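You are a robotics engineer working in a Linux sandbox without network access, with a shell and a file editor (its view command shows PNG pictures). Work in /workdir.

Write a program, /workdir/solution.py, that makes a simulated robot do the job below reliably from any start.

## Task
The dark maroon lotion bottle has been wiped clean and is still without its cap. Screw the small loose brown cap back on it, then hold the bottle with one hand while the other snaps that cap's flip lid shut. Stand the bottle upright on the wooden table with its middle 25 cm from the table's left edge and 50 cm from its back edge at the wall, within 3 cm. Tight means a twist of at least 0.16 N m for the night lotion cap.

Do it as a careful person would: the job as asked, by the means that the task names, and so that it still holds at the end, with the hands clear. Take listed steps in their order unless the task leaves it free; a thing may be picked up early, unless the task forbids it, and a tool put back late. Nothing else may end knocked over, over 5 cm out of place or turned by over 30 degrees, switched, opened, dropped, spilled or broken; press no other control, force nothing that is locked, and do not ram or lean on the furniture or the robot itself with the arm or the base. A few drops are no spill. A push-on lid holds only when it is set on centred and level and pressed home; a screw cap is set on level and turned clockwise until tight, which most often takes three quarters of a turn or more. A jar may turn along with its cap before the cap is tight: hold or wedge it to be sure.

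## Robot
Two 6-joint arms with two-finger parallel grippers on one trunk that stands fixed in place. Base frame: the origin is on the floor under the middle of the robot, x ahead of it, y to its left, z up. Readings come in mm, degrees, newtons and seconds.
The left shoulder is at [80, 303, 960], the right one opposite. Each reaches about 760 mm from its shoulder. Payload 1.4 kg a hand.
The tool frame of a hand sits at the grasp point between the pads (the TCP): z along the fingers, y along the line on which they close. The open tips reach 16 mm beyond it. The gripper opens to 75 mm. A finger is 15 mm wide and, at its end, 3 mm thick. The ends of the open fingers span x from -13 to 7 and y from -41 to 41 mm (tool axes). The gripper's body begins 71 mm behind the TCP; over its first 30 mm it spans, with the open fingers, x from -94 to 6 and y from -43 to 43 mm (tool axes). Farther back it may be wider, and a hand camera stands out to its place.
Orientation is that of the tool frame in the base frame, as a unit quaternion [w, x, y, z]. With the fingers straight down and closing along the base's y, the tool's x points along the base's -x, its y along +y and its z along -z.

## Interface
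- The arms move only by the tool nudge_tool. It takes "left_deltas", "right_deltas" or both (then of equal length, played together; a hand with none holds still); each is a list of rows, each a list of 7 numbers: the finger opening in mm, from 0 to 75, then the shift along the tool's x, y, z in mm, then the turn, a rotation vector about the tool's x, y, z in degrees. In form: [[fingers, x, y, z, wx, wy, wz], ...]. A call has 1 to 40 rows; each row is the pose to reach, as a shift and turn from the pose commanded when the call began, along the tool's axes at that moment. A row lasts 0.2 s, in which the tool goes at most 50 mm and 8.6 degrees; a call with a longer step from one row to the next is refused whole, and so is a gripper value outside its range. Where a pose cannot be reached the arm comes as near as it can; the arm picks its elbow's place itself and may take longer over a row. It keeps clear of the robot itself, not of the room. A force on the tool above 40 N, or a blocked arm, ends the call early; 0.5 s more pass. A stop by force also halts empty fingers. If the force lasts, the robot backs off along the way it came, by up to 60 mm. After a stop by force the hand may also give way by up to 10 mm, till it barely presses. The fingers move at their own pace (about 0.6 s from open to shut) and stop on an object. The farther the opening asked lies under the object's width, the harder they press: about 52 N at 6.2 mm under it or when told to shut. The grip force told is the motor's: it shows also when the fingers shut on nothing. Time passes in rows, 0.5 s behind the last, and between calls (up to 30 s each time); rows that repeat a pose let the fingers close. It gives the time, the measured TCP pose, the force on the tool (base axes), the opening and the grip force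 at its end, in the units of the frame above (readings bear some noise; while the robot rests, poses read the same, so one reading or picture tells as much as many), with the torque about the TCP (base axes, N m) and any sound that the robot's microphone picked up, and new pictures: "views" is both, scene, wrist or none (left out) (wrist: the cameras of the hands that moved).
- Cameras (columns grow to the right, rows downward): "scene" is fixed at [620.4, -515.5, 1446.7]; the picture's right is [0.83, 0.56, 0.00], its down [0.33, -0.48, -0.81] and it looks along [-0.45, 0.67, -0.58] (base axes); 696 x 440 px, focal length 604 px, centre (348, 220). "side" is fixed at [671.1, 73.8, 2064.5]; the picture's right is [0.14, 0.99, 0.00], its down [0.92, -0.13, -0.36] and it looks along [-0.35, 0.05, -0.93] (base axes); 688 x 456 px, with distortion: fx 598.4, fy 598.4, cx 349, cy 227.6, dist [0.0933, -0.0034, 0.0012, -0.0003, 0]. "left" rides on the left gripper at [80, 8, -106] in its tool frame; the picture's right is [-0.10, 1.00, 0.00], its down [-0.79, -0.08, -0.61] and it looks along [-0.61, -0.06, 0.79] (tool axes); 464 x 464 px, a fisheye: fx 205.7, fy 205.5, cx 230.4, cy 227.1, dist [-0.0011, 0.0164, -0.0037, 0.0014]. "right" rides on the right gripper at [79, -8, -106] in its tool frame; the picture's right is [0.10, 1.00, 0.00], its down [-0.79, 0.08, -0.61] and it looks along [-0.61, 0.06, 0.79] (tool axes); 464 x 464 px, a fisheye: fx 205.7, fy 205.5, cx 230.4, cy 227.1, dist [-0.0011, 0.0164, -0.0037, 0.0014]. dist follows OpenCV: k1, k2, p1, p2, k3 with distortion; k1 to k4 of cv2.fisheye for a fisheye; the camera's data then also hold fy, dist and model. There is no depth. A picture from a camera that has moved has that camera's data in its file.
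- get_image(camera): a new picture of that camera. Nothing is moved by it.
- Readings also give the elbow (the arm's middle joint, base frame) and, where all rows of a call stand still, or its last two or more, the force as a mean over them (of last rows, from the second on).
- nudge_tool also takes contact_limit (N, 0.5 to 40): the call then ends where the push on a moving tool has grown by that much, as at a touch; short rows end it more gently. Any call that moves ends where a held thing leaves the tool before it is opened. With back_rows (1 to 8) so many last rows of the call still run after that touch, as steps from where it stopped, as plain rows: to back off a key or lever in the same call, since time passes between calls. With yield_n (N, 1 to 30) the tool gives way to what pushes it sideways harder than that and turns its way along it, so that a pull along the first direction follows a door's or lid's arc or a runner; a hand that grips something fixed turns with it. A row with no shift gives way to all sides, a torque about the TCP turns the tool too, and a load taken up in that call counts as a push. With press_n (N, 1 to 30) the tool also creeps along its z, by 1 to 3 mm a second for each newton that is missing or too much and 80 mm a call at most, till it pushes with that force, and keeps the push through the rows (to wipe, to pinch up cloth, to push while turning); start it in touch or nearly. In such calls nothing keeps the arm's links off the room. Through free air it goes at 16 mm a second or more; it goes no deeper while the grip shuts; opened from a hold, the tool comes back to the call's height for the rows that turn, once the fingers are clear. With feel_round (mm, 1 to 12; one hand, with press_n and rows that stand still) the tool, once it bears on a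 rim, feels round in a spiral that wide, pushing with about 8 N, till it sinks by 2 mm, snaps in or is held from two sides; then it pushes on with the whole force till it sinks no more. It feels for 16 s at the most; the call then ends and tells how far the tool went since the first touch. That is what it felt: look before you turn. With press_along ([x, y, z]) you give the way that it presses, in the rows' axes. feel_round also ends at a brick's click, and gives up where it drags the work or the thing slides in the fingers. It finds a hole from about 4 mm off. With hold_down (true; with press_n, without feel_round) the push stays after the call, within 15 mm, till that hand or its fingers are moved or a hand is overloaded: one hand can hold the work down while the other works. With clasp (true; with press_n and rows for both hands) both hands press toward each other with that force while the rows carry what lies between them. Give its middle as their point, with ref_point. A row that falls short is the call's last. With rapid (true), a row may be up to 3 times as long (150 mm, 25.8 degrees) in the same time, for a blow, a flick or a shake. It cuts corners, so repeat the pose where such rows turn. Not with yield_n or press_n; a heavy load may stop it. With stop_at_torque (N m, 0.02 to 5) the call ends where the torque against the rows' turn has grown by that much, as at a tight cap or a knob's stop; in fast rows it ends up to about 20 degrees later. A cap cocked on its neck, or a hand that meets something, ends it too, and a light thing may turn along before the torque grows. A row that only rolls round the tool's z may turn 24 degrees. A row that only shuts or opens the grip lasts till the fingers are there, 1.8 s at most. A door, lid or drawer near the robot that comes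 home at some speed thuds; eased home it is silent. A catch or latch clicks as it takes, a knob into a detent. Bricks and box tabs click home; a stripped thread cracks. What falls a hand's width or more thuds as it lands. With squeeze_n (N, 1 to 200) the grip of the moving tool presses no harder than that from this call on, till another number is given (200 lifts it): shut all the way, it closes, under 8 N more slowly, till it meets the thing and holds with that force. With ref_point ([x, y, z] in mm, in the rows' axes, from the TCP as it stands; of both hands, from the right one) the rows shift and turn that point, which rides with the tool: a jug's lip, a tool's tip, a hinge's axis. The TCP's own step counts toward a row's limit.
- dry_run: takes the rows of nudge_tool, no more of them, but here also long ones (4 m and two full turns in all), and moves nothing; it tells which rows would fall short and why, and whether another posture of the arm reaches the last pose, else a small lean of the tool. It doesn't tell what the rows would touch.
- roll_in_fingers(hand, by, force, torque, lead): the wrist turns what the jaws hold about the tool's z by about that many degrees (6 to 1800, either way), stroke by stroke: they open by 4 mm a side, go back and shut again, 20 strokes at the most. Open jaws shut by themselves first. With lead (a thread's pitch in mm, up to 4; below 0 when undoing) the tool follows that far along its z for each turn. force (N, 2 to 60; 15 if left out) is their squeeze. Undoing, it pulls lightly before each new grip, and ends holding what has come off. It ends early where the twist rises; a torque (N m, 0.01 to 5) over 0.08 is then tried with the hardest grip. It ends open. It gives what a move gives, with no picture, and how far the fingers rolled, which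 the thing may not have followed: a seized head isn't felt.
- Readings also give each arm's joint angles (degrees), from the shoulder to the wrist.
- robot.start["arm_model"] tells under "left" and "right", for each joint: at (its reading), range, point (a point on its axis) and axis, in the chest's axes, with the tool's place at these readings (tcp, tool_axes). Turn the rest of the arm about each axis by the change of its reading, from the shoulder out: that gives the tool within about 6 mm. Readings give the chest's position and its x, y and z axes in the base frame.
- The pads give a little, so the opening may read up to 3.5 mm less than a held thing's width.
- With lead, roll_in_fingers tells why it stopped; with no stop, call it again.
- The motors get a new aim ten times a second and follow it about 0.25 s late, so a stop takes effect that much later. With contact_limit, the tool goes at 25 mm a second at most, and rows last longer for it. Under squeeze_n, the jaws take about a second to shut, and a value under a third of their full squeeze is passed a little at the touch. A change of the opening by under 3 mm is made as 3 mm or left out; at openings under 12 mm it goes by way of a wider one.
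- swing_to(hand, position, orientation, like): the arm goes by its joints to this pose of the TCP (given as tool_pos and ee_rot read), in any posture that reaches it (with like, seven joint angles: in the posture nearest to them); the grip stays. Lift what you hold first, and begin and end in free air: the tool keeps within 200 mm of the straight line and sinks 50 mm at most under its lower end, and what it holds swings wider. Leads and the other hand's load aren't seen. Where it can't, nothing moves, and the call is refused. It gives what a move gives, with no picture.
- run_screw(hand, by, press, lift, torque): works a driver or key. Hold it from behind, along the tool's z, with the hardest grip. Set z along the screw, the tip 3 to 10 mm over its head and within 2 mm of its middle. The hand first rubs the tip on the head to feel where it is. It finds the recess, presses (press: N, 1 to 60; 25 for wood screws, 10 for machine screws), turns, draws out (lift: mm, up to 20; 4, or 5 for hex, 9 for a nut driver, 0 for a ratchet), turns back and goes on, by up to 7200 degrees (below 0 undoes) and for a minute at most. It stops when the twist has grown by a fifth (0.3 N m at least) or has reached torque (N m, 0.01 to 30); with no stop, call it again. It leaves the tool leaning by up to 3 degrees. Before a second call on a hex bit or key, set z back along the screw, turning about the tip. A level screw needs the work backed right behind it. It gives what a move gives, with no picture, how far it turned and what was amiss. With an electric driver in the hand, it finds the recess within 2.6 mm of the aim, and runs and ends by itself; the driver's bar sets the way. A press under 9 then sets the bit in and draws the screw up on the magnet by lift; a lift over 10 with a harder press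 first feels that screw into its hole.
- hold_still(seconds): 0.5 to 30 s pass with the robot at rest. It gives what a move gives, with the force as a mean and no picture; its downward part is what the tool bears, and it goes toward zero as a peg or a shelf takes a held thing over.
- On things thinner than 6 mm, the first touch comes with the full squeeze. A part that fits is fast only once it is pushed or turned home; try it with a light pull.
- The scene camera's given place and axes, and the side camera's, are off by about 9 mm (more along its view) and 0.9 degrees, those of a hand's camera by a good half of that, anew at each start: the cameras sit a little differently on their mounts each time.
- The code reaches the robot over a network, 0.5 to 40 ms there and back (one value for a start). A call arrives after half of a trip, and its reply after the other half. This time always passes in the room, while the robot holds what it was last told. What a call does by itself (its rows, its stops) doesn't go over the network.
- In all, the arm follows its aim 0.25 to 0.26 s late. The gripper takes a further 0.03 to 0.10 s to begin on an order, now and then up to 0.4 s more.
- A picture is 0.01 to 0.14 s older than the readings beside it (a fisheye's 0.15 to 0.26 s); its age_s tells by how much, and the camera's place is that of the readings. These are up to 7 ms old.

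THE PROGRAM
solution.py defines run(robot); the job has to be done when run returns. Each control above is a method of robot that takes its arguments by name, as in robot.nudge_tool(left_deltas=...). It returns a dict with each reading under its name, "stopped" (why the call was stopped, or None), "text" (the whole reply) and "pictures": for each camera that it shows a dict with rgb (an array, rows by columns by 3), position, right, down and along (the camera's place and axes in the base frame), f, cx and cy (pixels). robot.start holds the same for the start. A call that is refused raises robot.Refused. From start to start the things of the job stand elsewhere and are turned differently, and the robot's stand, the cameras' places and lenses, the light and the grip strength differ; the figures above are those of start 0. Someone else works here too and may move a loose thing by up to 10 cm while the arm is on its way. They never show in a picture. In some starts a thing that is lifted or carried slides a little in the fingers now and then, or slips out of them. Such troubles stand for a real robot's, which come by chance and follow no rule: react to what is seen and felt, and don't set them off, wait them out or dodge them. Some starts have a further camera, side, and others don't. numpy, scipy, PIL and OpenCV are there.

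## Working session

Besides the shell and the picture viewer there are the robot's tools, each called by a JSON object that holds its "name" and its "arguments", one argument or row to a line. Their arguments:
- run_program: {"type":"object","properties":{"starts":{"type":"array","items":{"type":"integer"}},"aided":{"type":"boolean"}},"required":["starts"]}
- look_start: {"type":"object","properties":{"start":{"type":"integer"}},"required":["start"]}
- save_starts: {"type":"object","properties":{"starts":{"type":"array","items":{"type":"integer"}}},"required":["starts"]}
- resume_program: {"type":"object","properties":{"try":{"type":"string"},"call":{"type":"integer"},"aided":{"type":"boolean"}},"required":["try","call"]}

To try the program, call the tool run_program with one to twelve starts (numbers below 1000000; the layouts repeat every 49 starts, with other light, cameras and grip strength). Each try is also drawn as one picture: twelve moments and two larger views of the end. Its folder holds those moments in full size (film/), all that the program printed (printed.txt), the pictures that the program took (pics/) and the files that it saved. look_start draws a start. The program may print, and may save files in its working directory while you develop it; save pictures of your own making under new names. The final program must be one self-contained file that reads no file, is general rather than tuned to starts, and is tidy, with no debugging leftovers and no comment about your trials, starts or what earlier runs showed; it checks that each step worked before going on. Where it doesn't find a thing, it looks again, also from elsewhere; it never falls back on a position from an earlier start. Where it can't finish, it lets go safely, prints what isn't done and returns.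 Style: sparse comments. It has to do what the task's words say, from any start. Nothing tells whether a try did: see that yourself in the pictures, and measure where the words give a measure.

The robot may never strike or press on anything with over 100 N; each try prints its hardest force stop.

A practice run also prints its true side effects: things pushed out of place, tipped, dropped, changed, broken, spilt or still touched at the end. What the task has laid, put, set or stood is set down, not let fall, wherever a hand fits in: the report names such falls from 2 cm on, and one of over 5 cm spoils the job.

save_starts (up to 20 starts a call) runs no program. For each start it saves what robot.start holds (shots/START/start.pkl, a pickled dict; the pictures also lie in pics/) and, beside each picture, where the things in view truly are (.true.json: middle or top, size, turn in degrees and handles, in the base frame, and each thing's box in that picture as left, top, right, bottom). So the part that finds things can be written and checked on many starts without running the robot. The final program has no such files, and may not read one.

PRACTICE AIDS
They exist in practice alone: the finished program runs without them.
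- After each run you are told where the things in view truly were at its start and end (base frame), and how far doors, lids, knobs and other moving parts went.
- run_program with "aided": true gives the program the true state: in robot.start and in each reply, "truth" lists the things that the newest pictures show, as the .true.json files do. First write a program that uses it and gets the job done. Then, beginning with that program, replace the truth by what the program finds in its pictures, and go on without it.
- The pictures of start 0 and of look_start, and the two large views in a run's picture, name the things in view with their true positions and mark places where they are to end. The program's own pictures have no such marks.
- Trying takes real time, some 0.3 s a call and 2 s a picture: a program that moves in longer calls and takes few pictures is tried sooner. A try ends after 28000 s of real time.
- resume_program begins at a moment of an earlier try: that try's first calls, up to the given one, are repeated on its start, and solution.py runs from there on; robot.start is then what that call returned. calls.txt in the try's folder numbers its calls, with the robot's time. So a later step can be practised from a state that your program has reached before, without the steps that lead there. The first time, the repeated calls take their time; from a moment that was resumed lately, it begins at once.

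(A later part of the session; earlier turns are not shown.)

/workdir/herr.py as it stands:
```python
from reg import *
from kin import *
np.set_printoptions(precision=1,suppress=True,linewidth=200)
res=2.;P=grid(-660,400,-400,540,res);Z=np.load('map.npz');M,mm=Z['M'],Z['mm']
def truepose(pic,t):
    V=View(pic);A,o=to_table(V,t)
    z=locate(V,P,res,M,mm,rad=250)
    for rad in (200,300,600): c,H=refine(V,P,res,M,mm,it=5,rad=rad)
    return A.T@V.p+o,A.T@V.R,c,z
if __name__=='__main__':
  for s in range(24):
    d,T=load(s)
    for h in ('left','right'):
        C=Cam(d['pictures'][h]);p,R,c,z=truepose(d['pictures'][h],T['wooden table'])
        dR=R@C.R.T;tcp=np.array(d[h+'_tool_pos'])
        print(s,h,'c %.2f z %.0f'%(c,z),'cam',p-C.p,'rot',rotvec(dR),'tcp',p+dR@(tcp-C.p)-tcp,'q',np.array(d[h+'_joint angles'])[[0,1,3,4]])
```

```bash
cd /workdir && ls && wc -l src/*.py && cat src/a_geom.py src/b_arm.py
```

```text
__pycache__
an2.pkl
an2.py
an3.py
base0.py
bld.sh
cam.py
e1.py
e2.py
e3.py
herr.py
kin.py
lib.py
map.npz
mk.sh
mkmap.py
mont.py
p1.py
p1a.py
p1b.py
p1c.py
p2.py
p3.py
ph.py
pics
reg.py
replay.txt
runs
shots
solution.py
src
start0
summ.py
t1.py
t2.py
t_arm.py
tips.py
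v
   96 src/a_geom.py
  166 src/b_arm.py
  106 src/c_rig.py
   88 src/d_view.py
   32 src/dev.py
  125 src/e_map.py
   87 src/f_eyes.py
  700 total
"""Screw the loose cap on the maroon lotion bottle, snap its lid shut and stand the bottle in its place.

Lengths are in mm, angles in degrees, poses are 4x4 matrices.
"""
import cv2
import numpy as np
from scipy import fft, linalg, ndimage, optimize
from scipy.spatial.transform import Rotation

RAD = np.pi / 180
UP = np.array([0., 0., 1.])
HANDS = ('left', 'right')


def unit(v):
    v = np.asarray(v, float)
    return v / np.linalg.norm(v, axis=-1, keepdims=True)


def wrap(angle, period=360):
    return (angle + period / 2) % period - period / 2


def heading(azimuth):
    return np.array([np.cos(azimuth * RAD), np.sin(azimuth * RAD), 0.])


def azimuth_of(v):
    return np.arctan2(v[1], v[0]) / RAD


def rotation(vector):
    return cv2.Rodrigues(np.asarray(vector, float) * RAD)[0]


def rotation_vector(matrix):
    return Rotation.from_matrix(matrix[:3, :3]).as_rotvec() / RAD


def frame(position=(0, 0, 0), axes=np.eye(3)):
    pose = np.eye(4)
    pose[:3, :3], pose[:3, 3] = axes, position
    return pose


def frame_from_axes(position, axes):
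    u, _, v = np.linalg.svd(np.array(axes, float).T)
    return frame(position, u @ v)


def inverse(pose):
    return frame(-pose[:3, :3].T @ pose[:3, 3], pose[:3, :3].T)


def carry(pose, points):
    return np.asarray(points, float) @ pose[:3, :3].T + pose[:3, 3]


def displaced(pose, step):
    return frame(pose[:3, 3] + step[:3], rotation(step[3:]) @ pose[:3, :3])


def difference(to, start):
    return np.r_[to[:3, 3] - start[:3, 3], rotation_vector(to[:3, :3] @ start[:3, :3].T)]


def shifted(pose, shift):
    return frame(pose[:3, 3] + shift, pose[:3, :3])


def raised(pose, height):
    return shifted(pose, height * UP)


def turned(pose, point, vector):
    return frame(point, rotation(vector)) @ shifted(pose, -np.asarray(point))


def upright(position, azimuth):
    return frame(position, rotation(azimuth * UP))


def hand_pose(position, azimuth, pitch, camera_up=False):
    """The fingers point along the azimuth, pitch below level, and close on a level line."""
    z = heading(azimuth) * np.cos(pitch * RAD) - UP * np.sin(pitch * RAD)
    y = heading(azimuth + (-90 if camera_up else 90))
    return frame(position, np.column_stack([np.cross(y, z), y, z]))


def between(start, end, count):
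    step = difference(end, start)
    return [displaced(start, step * k / count) for k in range(1, count + 1)]


class Failure(Exception):
    """A step did not work; the message tells what is wrong."""


# ---------------------------------------------------------------- arms

JOINTS = [0, 1, 3, 4, 5, 6]
FRICTION_LAG = np.array([.25, .75, .45, .3, .25, .35])
# Spread of the six joints' angles, of the camera's mount and of the arm's stand (shifts, then turns).
CONSTANT_ERROR = np.r_[[1.2, 1.8, 1.8, 2.5, 1.5, 1.5], [4, 4, 7, .4, .4, .4], [5, 5, 3, .2, .2, .5]]
SMOOTH_ERROR = np.r_[[.15, .3, .3, .4, .3, .3], [.7] * 3, [.1] * 3, [0] * 6]
CHANCE_ERROR = np.r_[[.15, .07, .07, .12, .15, .25], [.3] * 3, [.05] * 3, [0] * 6]


def box(xs, ys, zs):
    return np.array([(x, y, z) for x in xs for y in ys for z in zs], float)


def tube(start, end, radius, count=12):
    start, end = np.array(start, float), np.array(end, float)
    across = np.linalg.svd((end - start)[None])[2][1:]
    angles = np.arange(count) * 2 * np.pi / count
    ring = radius * np.column_stack([np.cos(angles), np.sin(angles)]) @ across
    return np.vstack([start + ring, end + ring])


def gripper_parts(opening):
    """Convex pieces of a hand in its tool frame: the fingers' ends and roots, racks, body, motor, camera."""
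    end = np.array([(5.5, 0, 16), (0, 0, 16), (-5, 0, 13), (5.5, 3, 16), (0, 3, 16),
                    (6, 0, -17), (6, 15, -17), (-33, 0, -17), (-33, 4, -17)])
    root = np.vstack([end[5:], [(6, 27, -45), (6, 27, -62), (6, 0, -71), (-88, 0, -71), (-88, 6, -71)]])
    fingers = [(part + (0, opening / 2, 0)) * (1, side, 1) for part in (end, root) for side in (-1, 1)]
    rack = box((-30, 7), (-52, 52), (-76, -61))
    return fingers + [rack, box((-94, 6), (-43, 43), (-101, -71)), tube((-44, 0, -101), (-44, 0, -200), 33),
                      box((62, 102), (-26, 26), (-128, -90))]


STAND = np.array([(-160., -425., 800.), (165., 425., 862.)])
STAND_FRONT = [box((90, STAND[1, 0] + 5), (y, y + 72), STAND[:, 2]) for y in range(-430, 420, 72)]


class Arm:
    """Kinematics of one arm, and a regression of where its hand truly is against its readings."""

    def __init__(self, name, model, chest):
        self.name = name
        self.at = np.array(model['at'])[JOINTS]
        self.range = np.array(model['range'])[JOINTS]
        self.points = np.array(model['point'])[JOINTS] + chest
        self.axes = unit(np.array(model['axis'])[JOINTS])
        self.tool = frame_from_axes(np.array(model['tcp']) + chest, model['tool_axes'])
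        p, a, z = self.points, self.axes, self.tool[:3, 2]
        wrist = p[5] + a[5] * ((p[4] - p[5]) @ a[5])
        self.wrist = carry(inverse(self.tool), wrist)
        self.base = np.r_[p[0, :2], p[1, 2]]
        self.links = np.linalg.norm([p[1] - self.base, p[2] - p[1], p[3] - p[2], wrist - p[3]], axis=1)
        normal = heading(azimuth_of(wrist - self.base) + 90)
        self.signs = np.sign([a[0, 2], *(a[1:4] @ normal), np.cross(a[4], z) @ normal, a[5] @ z])
        self.zero = self.at - self.signs * self.plain_angles(self.tool)
        self.samples, self.weights = [], None
        self.mount = self.fingers = self.command = self.read = self.q = self.grip = self.force = self.torque = None
        self.opening = 75.

    def forward(self, q):
        """The tool's pose as it is read, and a point and the axis of each joint."""
        pose, points, axes = np.eye(4), [], []
        for point, axis, angle in zip(self.points, self.axes, q - self.at):
            points.append(carry(pose, point))
            axes.append(pose[:3, :3] @ axis)
            turn = rotation(axis * angle)
            pose = pose @ frame(point - turn @ point, turn)
        return pose @ self.tool, np.array(points), np.array(axes)

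    def plain_angles(self, pose):
        offset, upper, lower, drop = self.links
        wrist = carry(pose, self.wrist) - self.base
        bearing = np.arctan2(wrist[1], wrist[0])
        c, s, (x, y, z) = np.cos(bearing), np.sin(bearing), pose[:3, :3].T
        dip, lean = np.arctan2(z[2], z[0] * c + z[1] * s), z[1] * c - z[0] * s
        r = np.hypot(wrist[0], wrist[1]) - offset - drop * np.cos(dip)
        h = wrist[2] - drop * np.sin(dip)
        bend = (upper ** 2 + r * r + h * h - lower ** 2) / (2 * upper * np.hypot(r, h))
        if abs(bend) > 1:
            return None
        first = np.arctan2(h, r) + np.arccos(bend)
        second = np.arctan2(h - upper * np.sin(first), r - upper * np.cos(first))
        roll = np.arctan2(x[1] * c - x[0] * s, y[1] * c - y[0] * s)
        return np.array([bearing, -first, first - second, second - dip, np.arcsin(lean), roll]) / RAD

    def joints(self, pose):
        angles = self.plain_angles(pose)
        if angles is None:
            return None
        middle = self.range.mean(1)
        return middle + wrap(self.signs * angles + self.zero - middle)

    def slack(self, q):
        """Degrees left to the nearest joint's end; the elbow ends where it is nearly straight."""
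        return min((q - self.range[:, 0]).min(), (self.range[:, 1] - q).min(), (q[2] - self.zero[2] - 14) / 2)

    def sources(self, q):
        """The camera's pose as it is read, and how each source of error moves it."""
        pose, points, axes = self.forward(q)
        camera, tool = pose @ self.mount, pose[:3, :3].T
        pivots = np.vstack([points, [camera[:3, 3]] * 3, [self.base] * 3])
        turns = np.vstack([axes, tool, np.eye(3)])
        turns = np.hstack([np.cross(turns, camera[:3, 3] - pivots) * RAD, turns])
        shifts = np.hstack([np.vstack([tool, np.eye(3)]), np.zeros((6, 3))])
        return camera, np.vstack([turns[:6], shifts[:3], turns[6:9], shifts[3:], turns[9:]]).T

    @staticmethod
    def covariance(a, b):
        """Between the camera's errors at two lists of (joint angles, sources, ...)."""
        gap = np.array([s[0] for s in a])[:, None] - np.array([s[0] for s in b])
        near = np.exp(-((gap / [25, 25, 25, 25, 25, 60]) ** 2).sum(-1) / 2)[..., None]
        variance = CONSTANT_ERROR ** 2 + near * SMOOTH_ERROR ** 2
        variance = variance + (np.abs(gap).max(-1, keepdims=True) < 1e-9) * CHANCE_ERROR ** 2
        left = np.array([s[1] for s in a])[:, None] * variance[:, :, None]
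        full = left @ np.array([s[1].T for s in b])
        return full.transpose(0, 2, 1, 3).reshape(6 * len(a), 6 * len(b))

    def gram(self):
        return self.covariance(self.samples, self.samples) + linalg.block_diag(*[s[3] for s in self.samples])

    def learn(self, q, camera, doubt):
        """Take in where the hand's camera was found at these joint angles."""
        read, sources = self.sources(q)
        self.samples.append((q, sources, difference(camera, read), doubt))
        self.weights = np.linalg.solve(self.gram(), np.concatenate([s[2] for s in self.samples]))

    def camera(self, q):
        read, sources = self.sources(q)
        if not self.samples:
            return read
        return displaced(read, self.covariance([(q, sources)], self.samples) @ self.weights)

    def doubt(self, q):
        here = [(q, self.sources(q)[1])]
        doubt = self.covariance(here, here)
        if self.samples:
            shared = self.covariance(here, self.samples)
            doubt = doubt - shared @ np.linalg.solve(self.gram(), shared.T)
        return doubt

    def pose(self, q=None):
        """Where the fingers truly are."""
        return self.camera(self.q if q is None else q) @ self.fingers

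    def solve(self, target, margin=1):
        """Joint angles that truly bring the fingers to the target, or None."""
        q, aim = self.joints(target), target
        for _ in range(3):
            if q is None:
                return None
            aim = target @ inverse(self.pose(q)) @ aim
            q = self.joints(aim)
        return q if q is not None and self.slack(q) >= margin else None

    def parts(self, q, opening):
        """Convex pieces of the hand, then of the arm, in the room."""
        pose, (_, shoulder, elbow, knuckle, _, _) = self.pose(q), self.forward(q)[1]
        wrist = carry(pose, self.wrist)
        past = unit(wrist - knuckle) * 35
        links = [tube(knuckle - past, wrist + past, 55), tube(elbow, knuckle, 50), tube(shoulder, elbow, 50)]
        return [carry(pose, part) for part in gripper_parts(opening)] + links

    def lowest(self, q):
        return carry(self.pose(q), np.vstack(gripper_parts(75)))[:, 2].min()
```

```bash
cd /workdir && cat src/c_rig.py src/d_view.py src/e_map.py src/f_eyes.py
```

```text
# ---------------------------------------------------------------- moving

ROW_SHIFT, ROW_TURN, ROWS = 40, 7.5, 40
TRAVEL_HEIGHT = 925


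class Rig:
    """Sends motions to the robot and keeps the arms' state up to date."""

    def __init__(self, robot):
        self.robot = robot
        start = robot.start
        self.arms = {hand: Arm(hand, start['arm_model'][hand], np.array(start['chest position'])) for hand in HANDS}
        self.left, self.right = self.arms['left'], self.arms['right']
        self.reply = None
        self.take(start)
        for hand, arm in self.arms.items():
            picture = start['pictures'].get(hand) or robot.get_image(camera=hand)['pictures'][hand]
            arm.command = arm.read
            arm.mount = inverse(arm.read) @ camera_pose(picture)
            arm.fingers = inverse(arm.mount)

    def take(self, reply):
        self.reply = reply
        for hand, arm in self.arms.items():
            w, x, y, z = reply[hand + '_ee_rot']
            arm.read = frame(reply[hand + '_tool_pos'], Rotation.from_quat([x, y, z, w]).as_matrix())
            arm.q = np.array(reply[hand + '_joint angles'])[JOINTS]
            fine = arm.joints(arm.read)
            if fine is not None and np.abs(fine - arm.q).max() < .5:
                arm.q = fine
            arm.grip = reply[hand + '_grip_width']
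            arm.force = np.array(reply[hand + '_ft_force'])
            arm.torque = np.array(reply[hand + '_ft_torque'])
        return reply

    def other(self, arm):
        return self.right if arm is self.left else self.left

    def play(self, arm, poses, opening=None, **options):
        """Run through poses given as readings; tells why the arm stopped, if it did."""
        if opening is not None:
            arm.opening = float(opening)
        dense, last = [], arm.command
        for pose in poses:
            step = difference(pose, last)
            dense += between(last, pose, int(max(np.linalg.norm(step[:3]) / 48, np.linalg.norm(step[3:]) / 8.4)) + 1)
            last = pose
        for first in range(0, len(dense), ROWS):
            part = dense[first:first + ROWS]
            steps = [inverse(arm.command) @ pose for pose in part]
            rows = [[arm.opening, *step[:3, 3].tolist(), *rotation_vector(step).tolist()] for step in steps]
            reply = self.take(self.robot.nudge_tool(**{arm.name + '_deltas': rows}, **options))
            arm.command = part[-1]
            if reply['stopped']:
                arm.command = arm.read
                return reply['stopped']
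        return None

    def swing(self, arm, q):
        pose = arm.forward(q)[0]
        x, y, z, w = Rotation.from_matrix(pose[:3, :3]).as_quat().tolist()
        self.take(self.robot.swing_to(hand=arm.name, position=pose[:3, 3].tolist(), orientation=[w, x, y, z],
                                      like=np.insert(q, 2, 0).tolist()))
        arm.command = pose

    def follow(self, arm, path, **options):
        """Run through joint angles, each joint led by what its friction holds it back."""
        poses, last, lead = [], arm.q, np.zeros(6)
        for q in path:
            lead = np.where(np.abs(q - last) > .03, np.sign(q - last), lead)
            poses.append(arm.forward(q + lead * FRICTION_LAG)[0])
            last = q
        return self.play(arm, poses + poses[-1:], **options)

    def line(self, arm, target, pace=ROW_SHIFT, turn=ROW_TURN, **options):
        start = arm.pose()
        step = difference(target, start)
        count = int(max(np.linalg.norm(step[:3]) / pace, np.linalg.norm(step[3:]) / turn)) + 1
        path = [arm.solve(pose, 0) for pose in between(start, target, count)]
        if any(q is None for q in path):
            raise Failure('the %s hand cannot reach its aim' % arm.name)
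        return self.follow(arm, path, **options)

    def jaws(self, arm, opening, **options):
        self.play(arm, [arm.command] * 3, opening, **options)
        return arm.grip

    def route(self, arm, goal):
        """Joint angles on a way to the goal that keeps the hand and its load above everything on the table."""
        floor = min(TRAVEL_HEIGHT, arm.lowest(arm.q), arm.lowest(goal)) - 1
        step = difference(arm.pose(goal), arm.pose())
        count = int(max(np.linalg.norm(step[:3]) / ROW_SHIFT, np.abs(goal - arm.q).max() / ROW_TURN)) + 2
        path = []
        for share in np.arange(1, count + 1) / count:
            q = arm.q + (goal - arm.q) * share
            rim = min(TRAVEL_HEIGHT, floor + 400 * min(share, 1 - share) * count / 10)
            while arm.lowest(q) < rim and q[1] > -20:
                q[1] -= 1
            path.append(q)
        return path

    def travel(self, arm, goal, **options):
        return self.follow(arm, self.route(arm, goal), **options)


# ---------------------------------------------------------------- pictures

TABLE = 750.


def camera_pose(picture):
    return frame_from_axes(picture['position'], [picture['right'], picture['down'], picture['along']])


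def blur(image, sigma):
    return cv2.GaussianBlur(image, (0, 0), sigma)


def sample(image, pixels, outside=0.):
    pixels = np.clip(pixels, -9, 9999).astype(np.float32)
    flat = pixels.reshape(-1, 2)
    padded = np.vstack([flat, np.zeros((-len(flat) % 512 + 512, 2), np.float32)]).reshape(-1, 512, 2)
    values = cv2.remap(image, padded, None, cv2.INTER_LINEAR, borderValue=outside)
    return values.ravel()[:len(flat)].reshape(pixels.shape[:-1])


class View:
    """A picture with its lens, its pose and what its colours tell."""

    def __init__(self, name, picture):
        self.name, self.rgb = name, np.asarray(picture['rgb'])
        self.pose = self.given = camera_pose(picture)
        self.focal = np.array([picture['f'], picture.get('fy') or picture['f']], float)
        self.centre = np.array([picture['cx'], picture['cy']], float)
        self.fisheye = picture.get('model') == 'fisheye'
        self.dist = np.r_[picture.get('dist', []), np.zeros(5)]
        self.q = None
        self.free = np.ones(self.rgb.shape[:2], np.float32)
        if self.fisheye:
            rows, columns = np.indices(self.free.shape)
            self.free[np.hypot(columns - self.centre[0], rows - self.centre[1]) > min(self.free.shape) / 2 - 6] = 0

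    @property
    def position(self):
        return self.pose[:3, 3]

    def project(self, points):
        local = (np.asarray(points, float) - self.position) @ self.pose[:3, :3]
        xy, z, k = local[..., :2], local[..., 2:], self.dist
        if self.fisheye:
            r = np.linalg.norm(xy, axis=-1, keepdims=True) + 1e-9
            t = np.arctan2(r, z)
            t2 = np.minimum(t * t, 2)
            xy = xy / r * t * (1 + t2 * (k[0] + t2 * (k[1] + t2 * (k[2] + t2 * k[3]))))
        else:
            xy = xy / np.maximum(z, 1e-3)
            r2 = np.minimum((xy ** 2).sum(-1, keepdims=True), 1.5)
            skew = 2 * (xy @ k[[3, 2]])[..., None]
            xy = xy * (1 + r2 * (k[0] + r2 * (k[1] + r2 * k[4])) + np.clip(skew, -.1, .1)) + r2 * k[[3, 2]]
        return xy * self.focal + self.centre

    def hide(self, parts):
        """Leave out the pixels that these convex pieces cover."""
        mask = np.zeros(self.free.shape, np.uint8)
        for part in parts:
            if ((part - self.position) @ self.pose[:3, 2]).min() > (-30 if self.fisheye else 50):
                pixels = np.clip(self.project(part), -2000, 3000)
                cv2.fillConvexPoly(mask, cv2.convexHull(np.round(pixels).astype(np.int32)), 1)
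        self.free[cv2.dilate(mask, np.ones((3, 3), np.uint8)) > 0] = 0

    def read_colours(self, usual):
        """Rate each pixel against the wood's colour; returns that colour's hue and saturation."""
        red, green, blue = cv2.split(blur(self.rgb.astype(np.float32), .9))
        chroma = np.maximum(red - blue, 1)
        hue, saturation = (green - blue) / chroma, chroma / (red + 1)
        likely = (hue > .4) & (hue < .66) & (saturation > .55) & (red > 45) & (self.free > 0)
        if likely.sum() > 8000:
            usual = np.median(hue[likely]), np.median(saturation[likely])
        self.tint = (green - blue - usual[0] * (red - blue)) / np.maximum(chroma, 14)
        self.saturation = saturation / usual[1]
        wood = ((np.abs(self.tint) < .075) & (self.saturation > .62) & (red > 30) & (self.free > 0)).astype(np.uint8)
        wood = cv2.morphologyEx(wood, cv2.MORPH_OPEN, np.ones((3, 3), np.uint8))
        self.wood = cv2.morphologyEx(wood, cv2.MORPH_CLOSE, np.ones((3, 3), np.uint8)).astype(np.float32)
        self.inner_wood = cv2.erode(self.wood, np.ones((5, 5), np.uint8), borderValue=0)
        self.light = self.rgb[..., :2].astype(np.float32).sum(-1)
        return usual

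    def footprint(self, points):
        """The length on the table that a pixel covers, along the line of sight."""
        ray = points - self.position
        return (ray ** 2).sum(-1) / np.abs(ray[..., 2]) / self.focal[0]


# ---------------------------------------------------------------- the table's grain as a map

MAP_CORNER, MAP_SIZE = np.array([60., -600.]), np.array([1120., 1400.])
FIXED_CAMERA_ERROR = np.array([9, 9, 9, .8, .8, .8])


def table_grid(pitch):
    x, y = np.meshgrid(*[corner + np.arange(0, size, pitch) for corner, size in zip(MAP_CORNER, MAP_SIZE)])
    return np.stack([x, y, np.full_like(x, TABLE)], -1)


def plane_motion(view, points, slopes):
    """How the map's value under a pixel changes as the camera shifts and turns."""
    ray = points - view.position
    normal = np.column_stack([slopes, -(slopes * ray[:, :2]).sum(1) / ray[:, 2]])
    return np.hstack([normal, np.cross(ray, normal) * RAD])


class Mosaic:
    """The grain seen from above, blended from many pictures, for finding where a camera truly was."""

    def __init__(self, pitch):
        self.pitch, self.grid = pitch, table_grid(pitch)
        self.value = self.weight = self.slopes = None

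    def flatten(self, view, reach=500):
        """The view's grain on the table's plane: the window of the map, the grain and its weight."""
        middle = view.position + unit(view.pose[:3, 2]) * (100 if view.fisheye else 500)
        reach = reach if view.fisheye else 2000
        low, high = np.maximum((middle[:2] - MAP_CORNER + [[-reach], [reach]]) / self.pitch, 8 * np.array([[0], [1]]))
        window = np.s_[int(low[1]):int(high[1]), int(low[0]):int(high[0])]
        points = self.grid[window]
        pixels, footprint = view.project(points), view.footprint(points) / self.pitch
        if not hasattr(view, 'log_light'):
            view.log_light = np.log(view.light + 10)
            view.soft_light = blur(view.log_light, 1.6)
        soft = np.clip(2 - 3 * footprint, 0, 1).astype(np.float32)
        light = sample(view.log_light, pixels) * (1 - soft) + sample(view.soft_light, pixels) * soft
        mask = ((sample(view.inner_wood, pixels) > .99) & (footprint < 3.5)).astype(np.float32)
        cover = blur(mask, 5) + 1e-4
        grain = blur(light * mask, 1) / (blur(mask, 1) + 1e-4) - blur(light * mask, 5) / cover
        grain = np.clip(grain, -.15, .15) * mask
        grain = np.clip(grain / np.sqrt(blur(grain ** 2, 5) / cover + .008 ** 2), -2.5, 2.5)
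        return window, grain, (mask * cover / (1 + (footprint / 1.3) ** 3)).astype(np.float32)

    def build(self, views):
        layers = [self.flatten(view) for view in views]
        total, self.weight = np.zeros((2, *self.grid.shape[:2]), np.float32)
        for window, grain, weight in layers:
            total[window] += grain * weight
            self.weight[window] += weight
        self.value = total / (self.weight + 1e-6)
        self.slopes = np.stack(np.gradient(self.value, self.pitch)[::-1], -1)
        self.slopes *= cv2.erode((self.weight > 0).astype(np.uint8), np.ones((3, 3), np.uint8))[..., None]
        return layers

    def search(self, view, turns, span):
        """Try these turns of the camera, each with all shifts within the span, and keep the best match."""
        start, best, steps = view.pose, (0, view.pose), int(span / self.pitch)
        for turn in turns:
            view.pose = displaced(start, np.r_[0, 0, 0, turn])
            window, grain, weight = self.flatten(view, 300)
            trust = np.minimum(self.weight[window] * 3, 1)
            shape = [fft.next_fast_len(n + steps, True) for n in grain.shape]
            match, overlap = [
                np.roll(fft.irfft2(np.conj(fft.rfft2(a, shape)) * fft.rfft2(b, shape), shape),
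                        (steps, steps), (0, 1))[:2 * steps + 1, :2 * steps + 1]
                for a, b in ((grain * weight, self.value[window] * trust), (weight, trust))]
            score = match / np.sqrt(np.maximum(overlap, 0) + 200)
            row, column = np.unravel_index(score.argmax(), score.shape)
            if score.max() > best[0]:
                best = score.max(), shifted(view.pose, np.array([column - steps, row - steps, 0]) * self.pitch)
        view.pose = best[1]

    def align(self, view, expected, doubt, rounds=6, reach=500):
        """Refine the camera's pose; returns how well the grain agrees, and what the picture alone tells."""
        agreement, information = 0, np.zeros((6, 6))
        for _ in range(rounds):
            window, grain, weight = self.flatten(view, reach)
            weight = weight * np.minimum(self.weight[window] * 3, 1)
            used = weight > .02
            if used.sum() < 300:
                return 0, information
            seen, known, weight = grain[used], self.value[window][used], weight[used]
            agreement = (weight * seen) @ known / np.sqrt((weight @ seen ** 2) * (weight @ known ** 2))
            motion = plane_motion(view, self.grid[window][used], self.slopes[window][used])
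            weighted = motion.T * (weight / (1 + (seen - known) ** 2 / 2) / 30)
            information, prior = weighted @ motion, np.linalg.inv(doubt)
            pull = 1.7 * weighted @ (seen - known) - prior @ difference(view.pose, expected)
            step = np.linalg.solve(information + prior, pull)
            view.pose = displaced(view.pose, step)
            if np.abs(step * [1, 1, 1, 5, 5, 5]).max() < .08:
                break
        return agreement, information

    def adjust(self, views, doubt, rounds):
        """Move all cameras at once till their pictures agree; doubt is the covariance of their given poses."""
        prior = np.linalg.inv(doubt)
        for _ in range(rounds):
            layers = self.build(views)
            used = self.weight > .05
            used[::2, 1::2] = used[1::2, ::2] = False
            index = np.cumsum(used).reshape(used.shape) - 1
            shared, total = np.zeros((used.sum(), len(views), 6), np.float32), np.full(used.sum(), 1e-6)
            misfit, own, pull = np.zeros(used.sum()), [], []
            for k, (view, (window, grain, weight)) in enumerate(zip(views, layers)):
                here = used[window] & (weight > 0)
                rows, error = index[window][here], (grain - self.value[window])[here]
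                motion = plane_motion(view, self.grid[window][here], self.slopes[window][here])
                weight = weight[here] / (1 + error ** 2 / 2) / 15
                shared[rows, k] = weighted = motion * weight[:, None]
                total[rows] += weight
                misfit[rows] += weight * error
                own.append(weighted.T @ motion)
                pull.append(weighted.T @ error)
            shared = shared.reshape(len(total), -1).astype(float)
            information = linalg.block_diag(*own) - (shared.T / total) @ shared
            pull = np.concatenate(pull) - shared.T @ (misfit / total)
            errors = np.concatenate([difference(view.pose, view.given) for view in views])
            steps = np.linalg.solve(information + prior, 1.5 * pull - prior @ errors)
            for view, step in zip(views, steps.reshape(-1, 6)):
                view.pose = displaced(view.pose, step)
        self.build(views)


# ---------------------------------------------------------------- cameras

GOOD_MATCH = .3


class Eyes:
    """Takes pictures and finds where the cameras truly were."""

    def __init__(self, rig):
        self.rig = rig
        self.fixed = {name: None for name in rig.robot.start['pictures'] if name not in HANDS}
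        self.colours, self.keys = {}, []
        self.coarse, self.fine = Mosaic(4), Mosaic(2)

    def take(self, name):
        view = View(name, self.rig.robot.get_image(camera=name)['pictures'][name])
        own = self.rig.arms.get(name)
        if own:
            view.q, view.opening = own.q, own.grip
            view.given, view.pose = own.sources(own.q)[0], own.camera(own.q)
            view.hide([carry(own.pose(), part) for part in gripper_parts(own.grip)[:-1]])
        elif self.fixed[name] is not None:
            view.pose = self.fixed[name]
        view.hide(STAND_FRONT)
        self.colours[name] = view.read_colours(self.colours.get(name, (.53, .75)))
        return view

    def joint_doubt(self, views):
        doubt = np.diag(np.tile(FIXED_CAMERA_ERROR ** 2, len(views)))
        for hand, arm in self.rig.arms.items():
            own = [k for k, view in enumerate(views) if view.name == hand]
            if own:
                known = [(views[k].q, arm.sources(views[k].q)[1]) for k in own]
                rows = (6 * np.array(own)[:, None] + np.arange(6)).ravel()
                doubt[np.ix_(rows, rows)] = arm.covariance(known, known)
        return doubt

    def locate(self, view, doubt):
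        """Match a view to the map, with a search as wide as its pose is in doubt."""
        expected, spread = view.pose, np.sqrt(np.diag(doubt))
        for widen in (0, 1):
            view.pose = expected
            axes = [np.arange(-int(2.2 * s / step + .5 + widen), int(2.2 * s / step + .5 + widen) + 1) * step
                    for s, step in zip(spread[3:], (4, 4, 2.5))]
            self.coarse.search(view, box(*axes), 40 + 25 * spread[3:].max() + 30 * widen)
            self.coarse.align(view, expected, 4 * doubt, 4, 200)
            agreement, _ = self.coarse.align(view, expected, 4 * doubt, 6)
            error = difference(view.pose, expected)
            if agreement > GOOD_MATCH + .1:
                return agreement
        view.pose = expected
        return 0

    def teach(self):
        for arm in self.rig.arms.values():
            arm.samples = []
        for view in self.keys:
            if view.q is None:
                self.fixed[view.name] = view.pose
            else:
                self.rig.arms[view.name].learn(view.q, view.pose, np.diag([.5, .5, .5, .1, .1, .1]) ** 2)

    def make_map(self, views):
        """Join the views one by one, the one that overlaps most first, then settle them all together."""
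        def overlap(view):
            window, _, weight = self.coarse.flatten(view)
            return (weight * (np.minimum(self.coarse.weight[window], 1) if self.keys else 1)).sum()

        views, self.keys = list(views), []
        while views:
            view = max([v for v in views if v.q is None and not self.keys] or views, key=overlap)
            views.remove(view)
            doubt = np.diag(FIXED_CAMERA_ERROR ** 2)
            if view.q is not None:
                arm = self.rig.arms[view.name]
                view.pose, doubt = arm.camera(view.q), arm.doubt(view.q)
            loose = np.diag([6, 6, 4, .5, .5, .5]) ** 2
            view.match = self.locate(view, doubt + loose) if self.keys else 1
            if view.match:
                self.keys.append(view)
                self.coarse.adjust(self.keys, self.joint_doubt(self.keys), 3)
                self.teach()
        self.fine.adjust(self.keys, self.joint_doubt(self.keys), 6)
        self.coarse.build(self.keys)
        self.teach()
```

```bash
cd /workdir && cat src/dev.py lib.py bld.sh p3.py t2.py; ls runs
```

```text
import pickle, sys, time as _time
np.set_printoptions(precision=1, suppress=True, linewidth=200)
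_MODEL = pickle.load(open('/workdir/shots/0/start.pkl', 'rb'))['arm_model']


class Spy:
    def __init__(s, robot, loud=False):
        s.r = robot; s.start = dict(robot.start); s.start.setdefault('arm_model', _MODEL); s.Refused = robot.Refused
        s.past = []
        if 'arm_model' not in robot.start or robot.start['t'] > 0:
            name, n = open('/workdir/replay.txt').read().split(); f = open('/workdir/runs/%s/calls.pkl' % name, 'rb')
            s.start = pickle.load(f)[2]; s.past = [pickle.load(f) for _ in range(int(n))]
        s.f = open('calls.pkl', 'wb'); pickle.dump(('start', {}, s.start), s.f); s.n = 0; s.loud = loud
        s.truth = {}; s.keep(s.start); s.txt = open('log.txt', 'w')
    def keep(s, r):
        for t in r.get('truth') or []: s.truth[t['name']] = t
    def say(s, *a):
        print('[%d]' % s.n, *a, file=s.txt, flush=True)
    def __getattr__(s, name):
        def call(**k):
            if s.n < len(s.past):
                assert s.past[s.n][0] == name, (s.n, name)
                r = s.past[s.n][2]
            else: r = getattr(s.r, name)(**k)
            s.n += 1; s.keep(r)
            pickle.dump((name, k, dict(r)), s.f); s.f.flush()
            for l in r['text'].split('\n'):
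                if l.strip() and not l.startswith(('left_', 'right_', 'chest', 't:')) and 'allow a turn' not in l and l != 'taken': s.say('   |', l[:400])
            return r
        return call
import glob,pickle,time,sys,os
from mont import montage
exec(''.join(open(f).read() for f in sorted(glob.glob('/workdir/src/[a-y]_*.py'))))
np.set_printoptions(precision=1,suppress=True,linewidth=200)
def calls(name):
    f=open('/workdir/runs/%s/calls.pkl'%name,'rb');out=[]
    while True:
        try: out.append(pickle.load(f))
        except EOFError: return out
class Stub:
    def __init__(s,start): s.start=start
def big(im,k=2): return cv2.resize(np.ascontiguousarray(im[...,::-1]),None,fx=k,fy=k,interpolation=cv2.INTER_CUBIC)
def bright(rgb,g=.6): return (255*(rgb/255.)**g).astype(np.uint8)
def dots(im,px,col,k=2,r=1):
    for p in px: cv2.circle(im,tuple(np.round((np.asarray(p)+.5)*k-.5).astype(int)),r,col,-1)
class Tape:
    def __init__(s,name):
        s.C=calls(name); s.start=s.C[0][2]; s.n=0; s.T={}
        for c in s.C:
            for t in c[2].get('truth') or []: s.T.setdefault(t['name'],t)
    def get_image(s,camera): return s.C[s.n][2]
    def pics(s,g):
        for s.n,(name,k,r) in enumerate(s.C):
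            if 'left_tool_pos' in r: g.take(r)
            if name=='get_image': yield k['camera']
def survey(name):
    t=Tape(name);g=Rig(t);e=Eyes(g);V=[e.take(c) for c in t.pics(g)];e.make_map(V);return t,g,e,V
#!/bin/bash
cd /workdir; cat "$@" > solution.py; python3 -c "import ast;ast.parse(open('solution.py').read())"

def run(robot):
    spy=Spy(robot); g=Rig(spy); L,R=g.left,g.right; say=spy.say
    def pic(name):
        spy.get_image(camera=name)
    def go(arm,*a):
        q=arm.solve(hand_pose(*a)); g.travel(arm,q); g.take(spy.hold_still(seconds=.5)); say(arm.name,q,arm.q-q,arm.lowest(q))
        return q
    for arm,s in((L,1),(R,-1)):
        q=go(arm,[280,s*400,975],0,90); g.swing(arm,q); say(arm.q-q); g.take(spy.hold_still(seconds=.5)); pic(arm.name)
    for c in spy.start['pictures']:
        if c not in HANDS: pic(c)
    go(L,[300,140,955],-80,90); pic('left')
    go(L,[400,90,945],40,85); pic('left')
    go(L,[560,170,985],0,45); pic('left')
    go(L,[280,400,975],0,90)
    go(R,[300,-140,955],80,90); pic('right')
    go(R,[400,-90,945],-40,85); pic('right')
    go(R,[560,-150,985],15,45); pic('right')
    go(R,[280,-400,975],0,90)
from lib import *
import herr
for s in sys.argv[1:]:
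    t0=time.time();t,g,e,V=survey('018_start'+s);print(s,'%.1fs'%(time.time()-t0),' '.join('%s %.2f'%(v.name[0:2],v.match) for v in V))
    pickle.dump([(v.pose,v.match) for v in V],open('v/sv%s.pkl'%s,'wb'))
    D=[];CC=[]
    for v in V:
        p=dict(rgb=v.rgb,position=v.position,right=v.pose[:3,0],down=v.pose[:3,1],along=v.pose[:3,2],f=v.focal[0],fy=v.focal[1],cx=v.centre[0],cy=v.centre[1],model='fisheye' if v.fisheye else None,dist=v.dist)
        pp,RR,c,z=herr.truepose(p,t.T['wooden table']);CC.append(c);D.append(difference(v.pose,frame(pp,RR)))
    H=np.array([d for d,v in zip(D,V) if v.fisheye]);print('   mean',np.mean(H,0),'sd',np.std(H,0),'max',np.abs(H[:,2:5]).max(0))
    for v,d,c in zip(V,D,CC):
        if np.abs(d[3:5]).max()>.5 and v.fisheye: print("     ",V.index(v),v.name,d,difference(v.pose,v.given),"%.2f"%c)
    if len(sys.argv)==2:
        for v,d in zip(V,D): print(v.name,d,difference(v.pose,v.given))
        m=np.clip(128+50*e.fine.value,0,255).astype(np.uint8)[::-1]
        ims=[cv2.cvtColor(m,cv2.COLOR_GRAY2BGR)]+[np.where(v.wood[...,None]>0,bright(v.rgb)[...,::-1]//2+np.uint8([0,90,0]),bright(v.rgb)[...,::-1]) for v in V[2:]]
        montage([cv2.resize(i,(500,500*i.shape[0]//i.shape[1])) if k else cv2.resize(i,(400,500)) for k,i in enumerate(ims)],'v/a.png',3)
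004_start21
005_start44
006_start44
007_start44
007_start56
007_start7
007_start93
008_start13
008_start44
009_start13
009_start44
010_start6
011_start44
012_start44
013_start6
014_start6
015_start6
016_start6
017_start6
018_start0
018_start13
018_start3
018_start44
018_start57
018_start7
018_start76
018_start83
```

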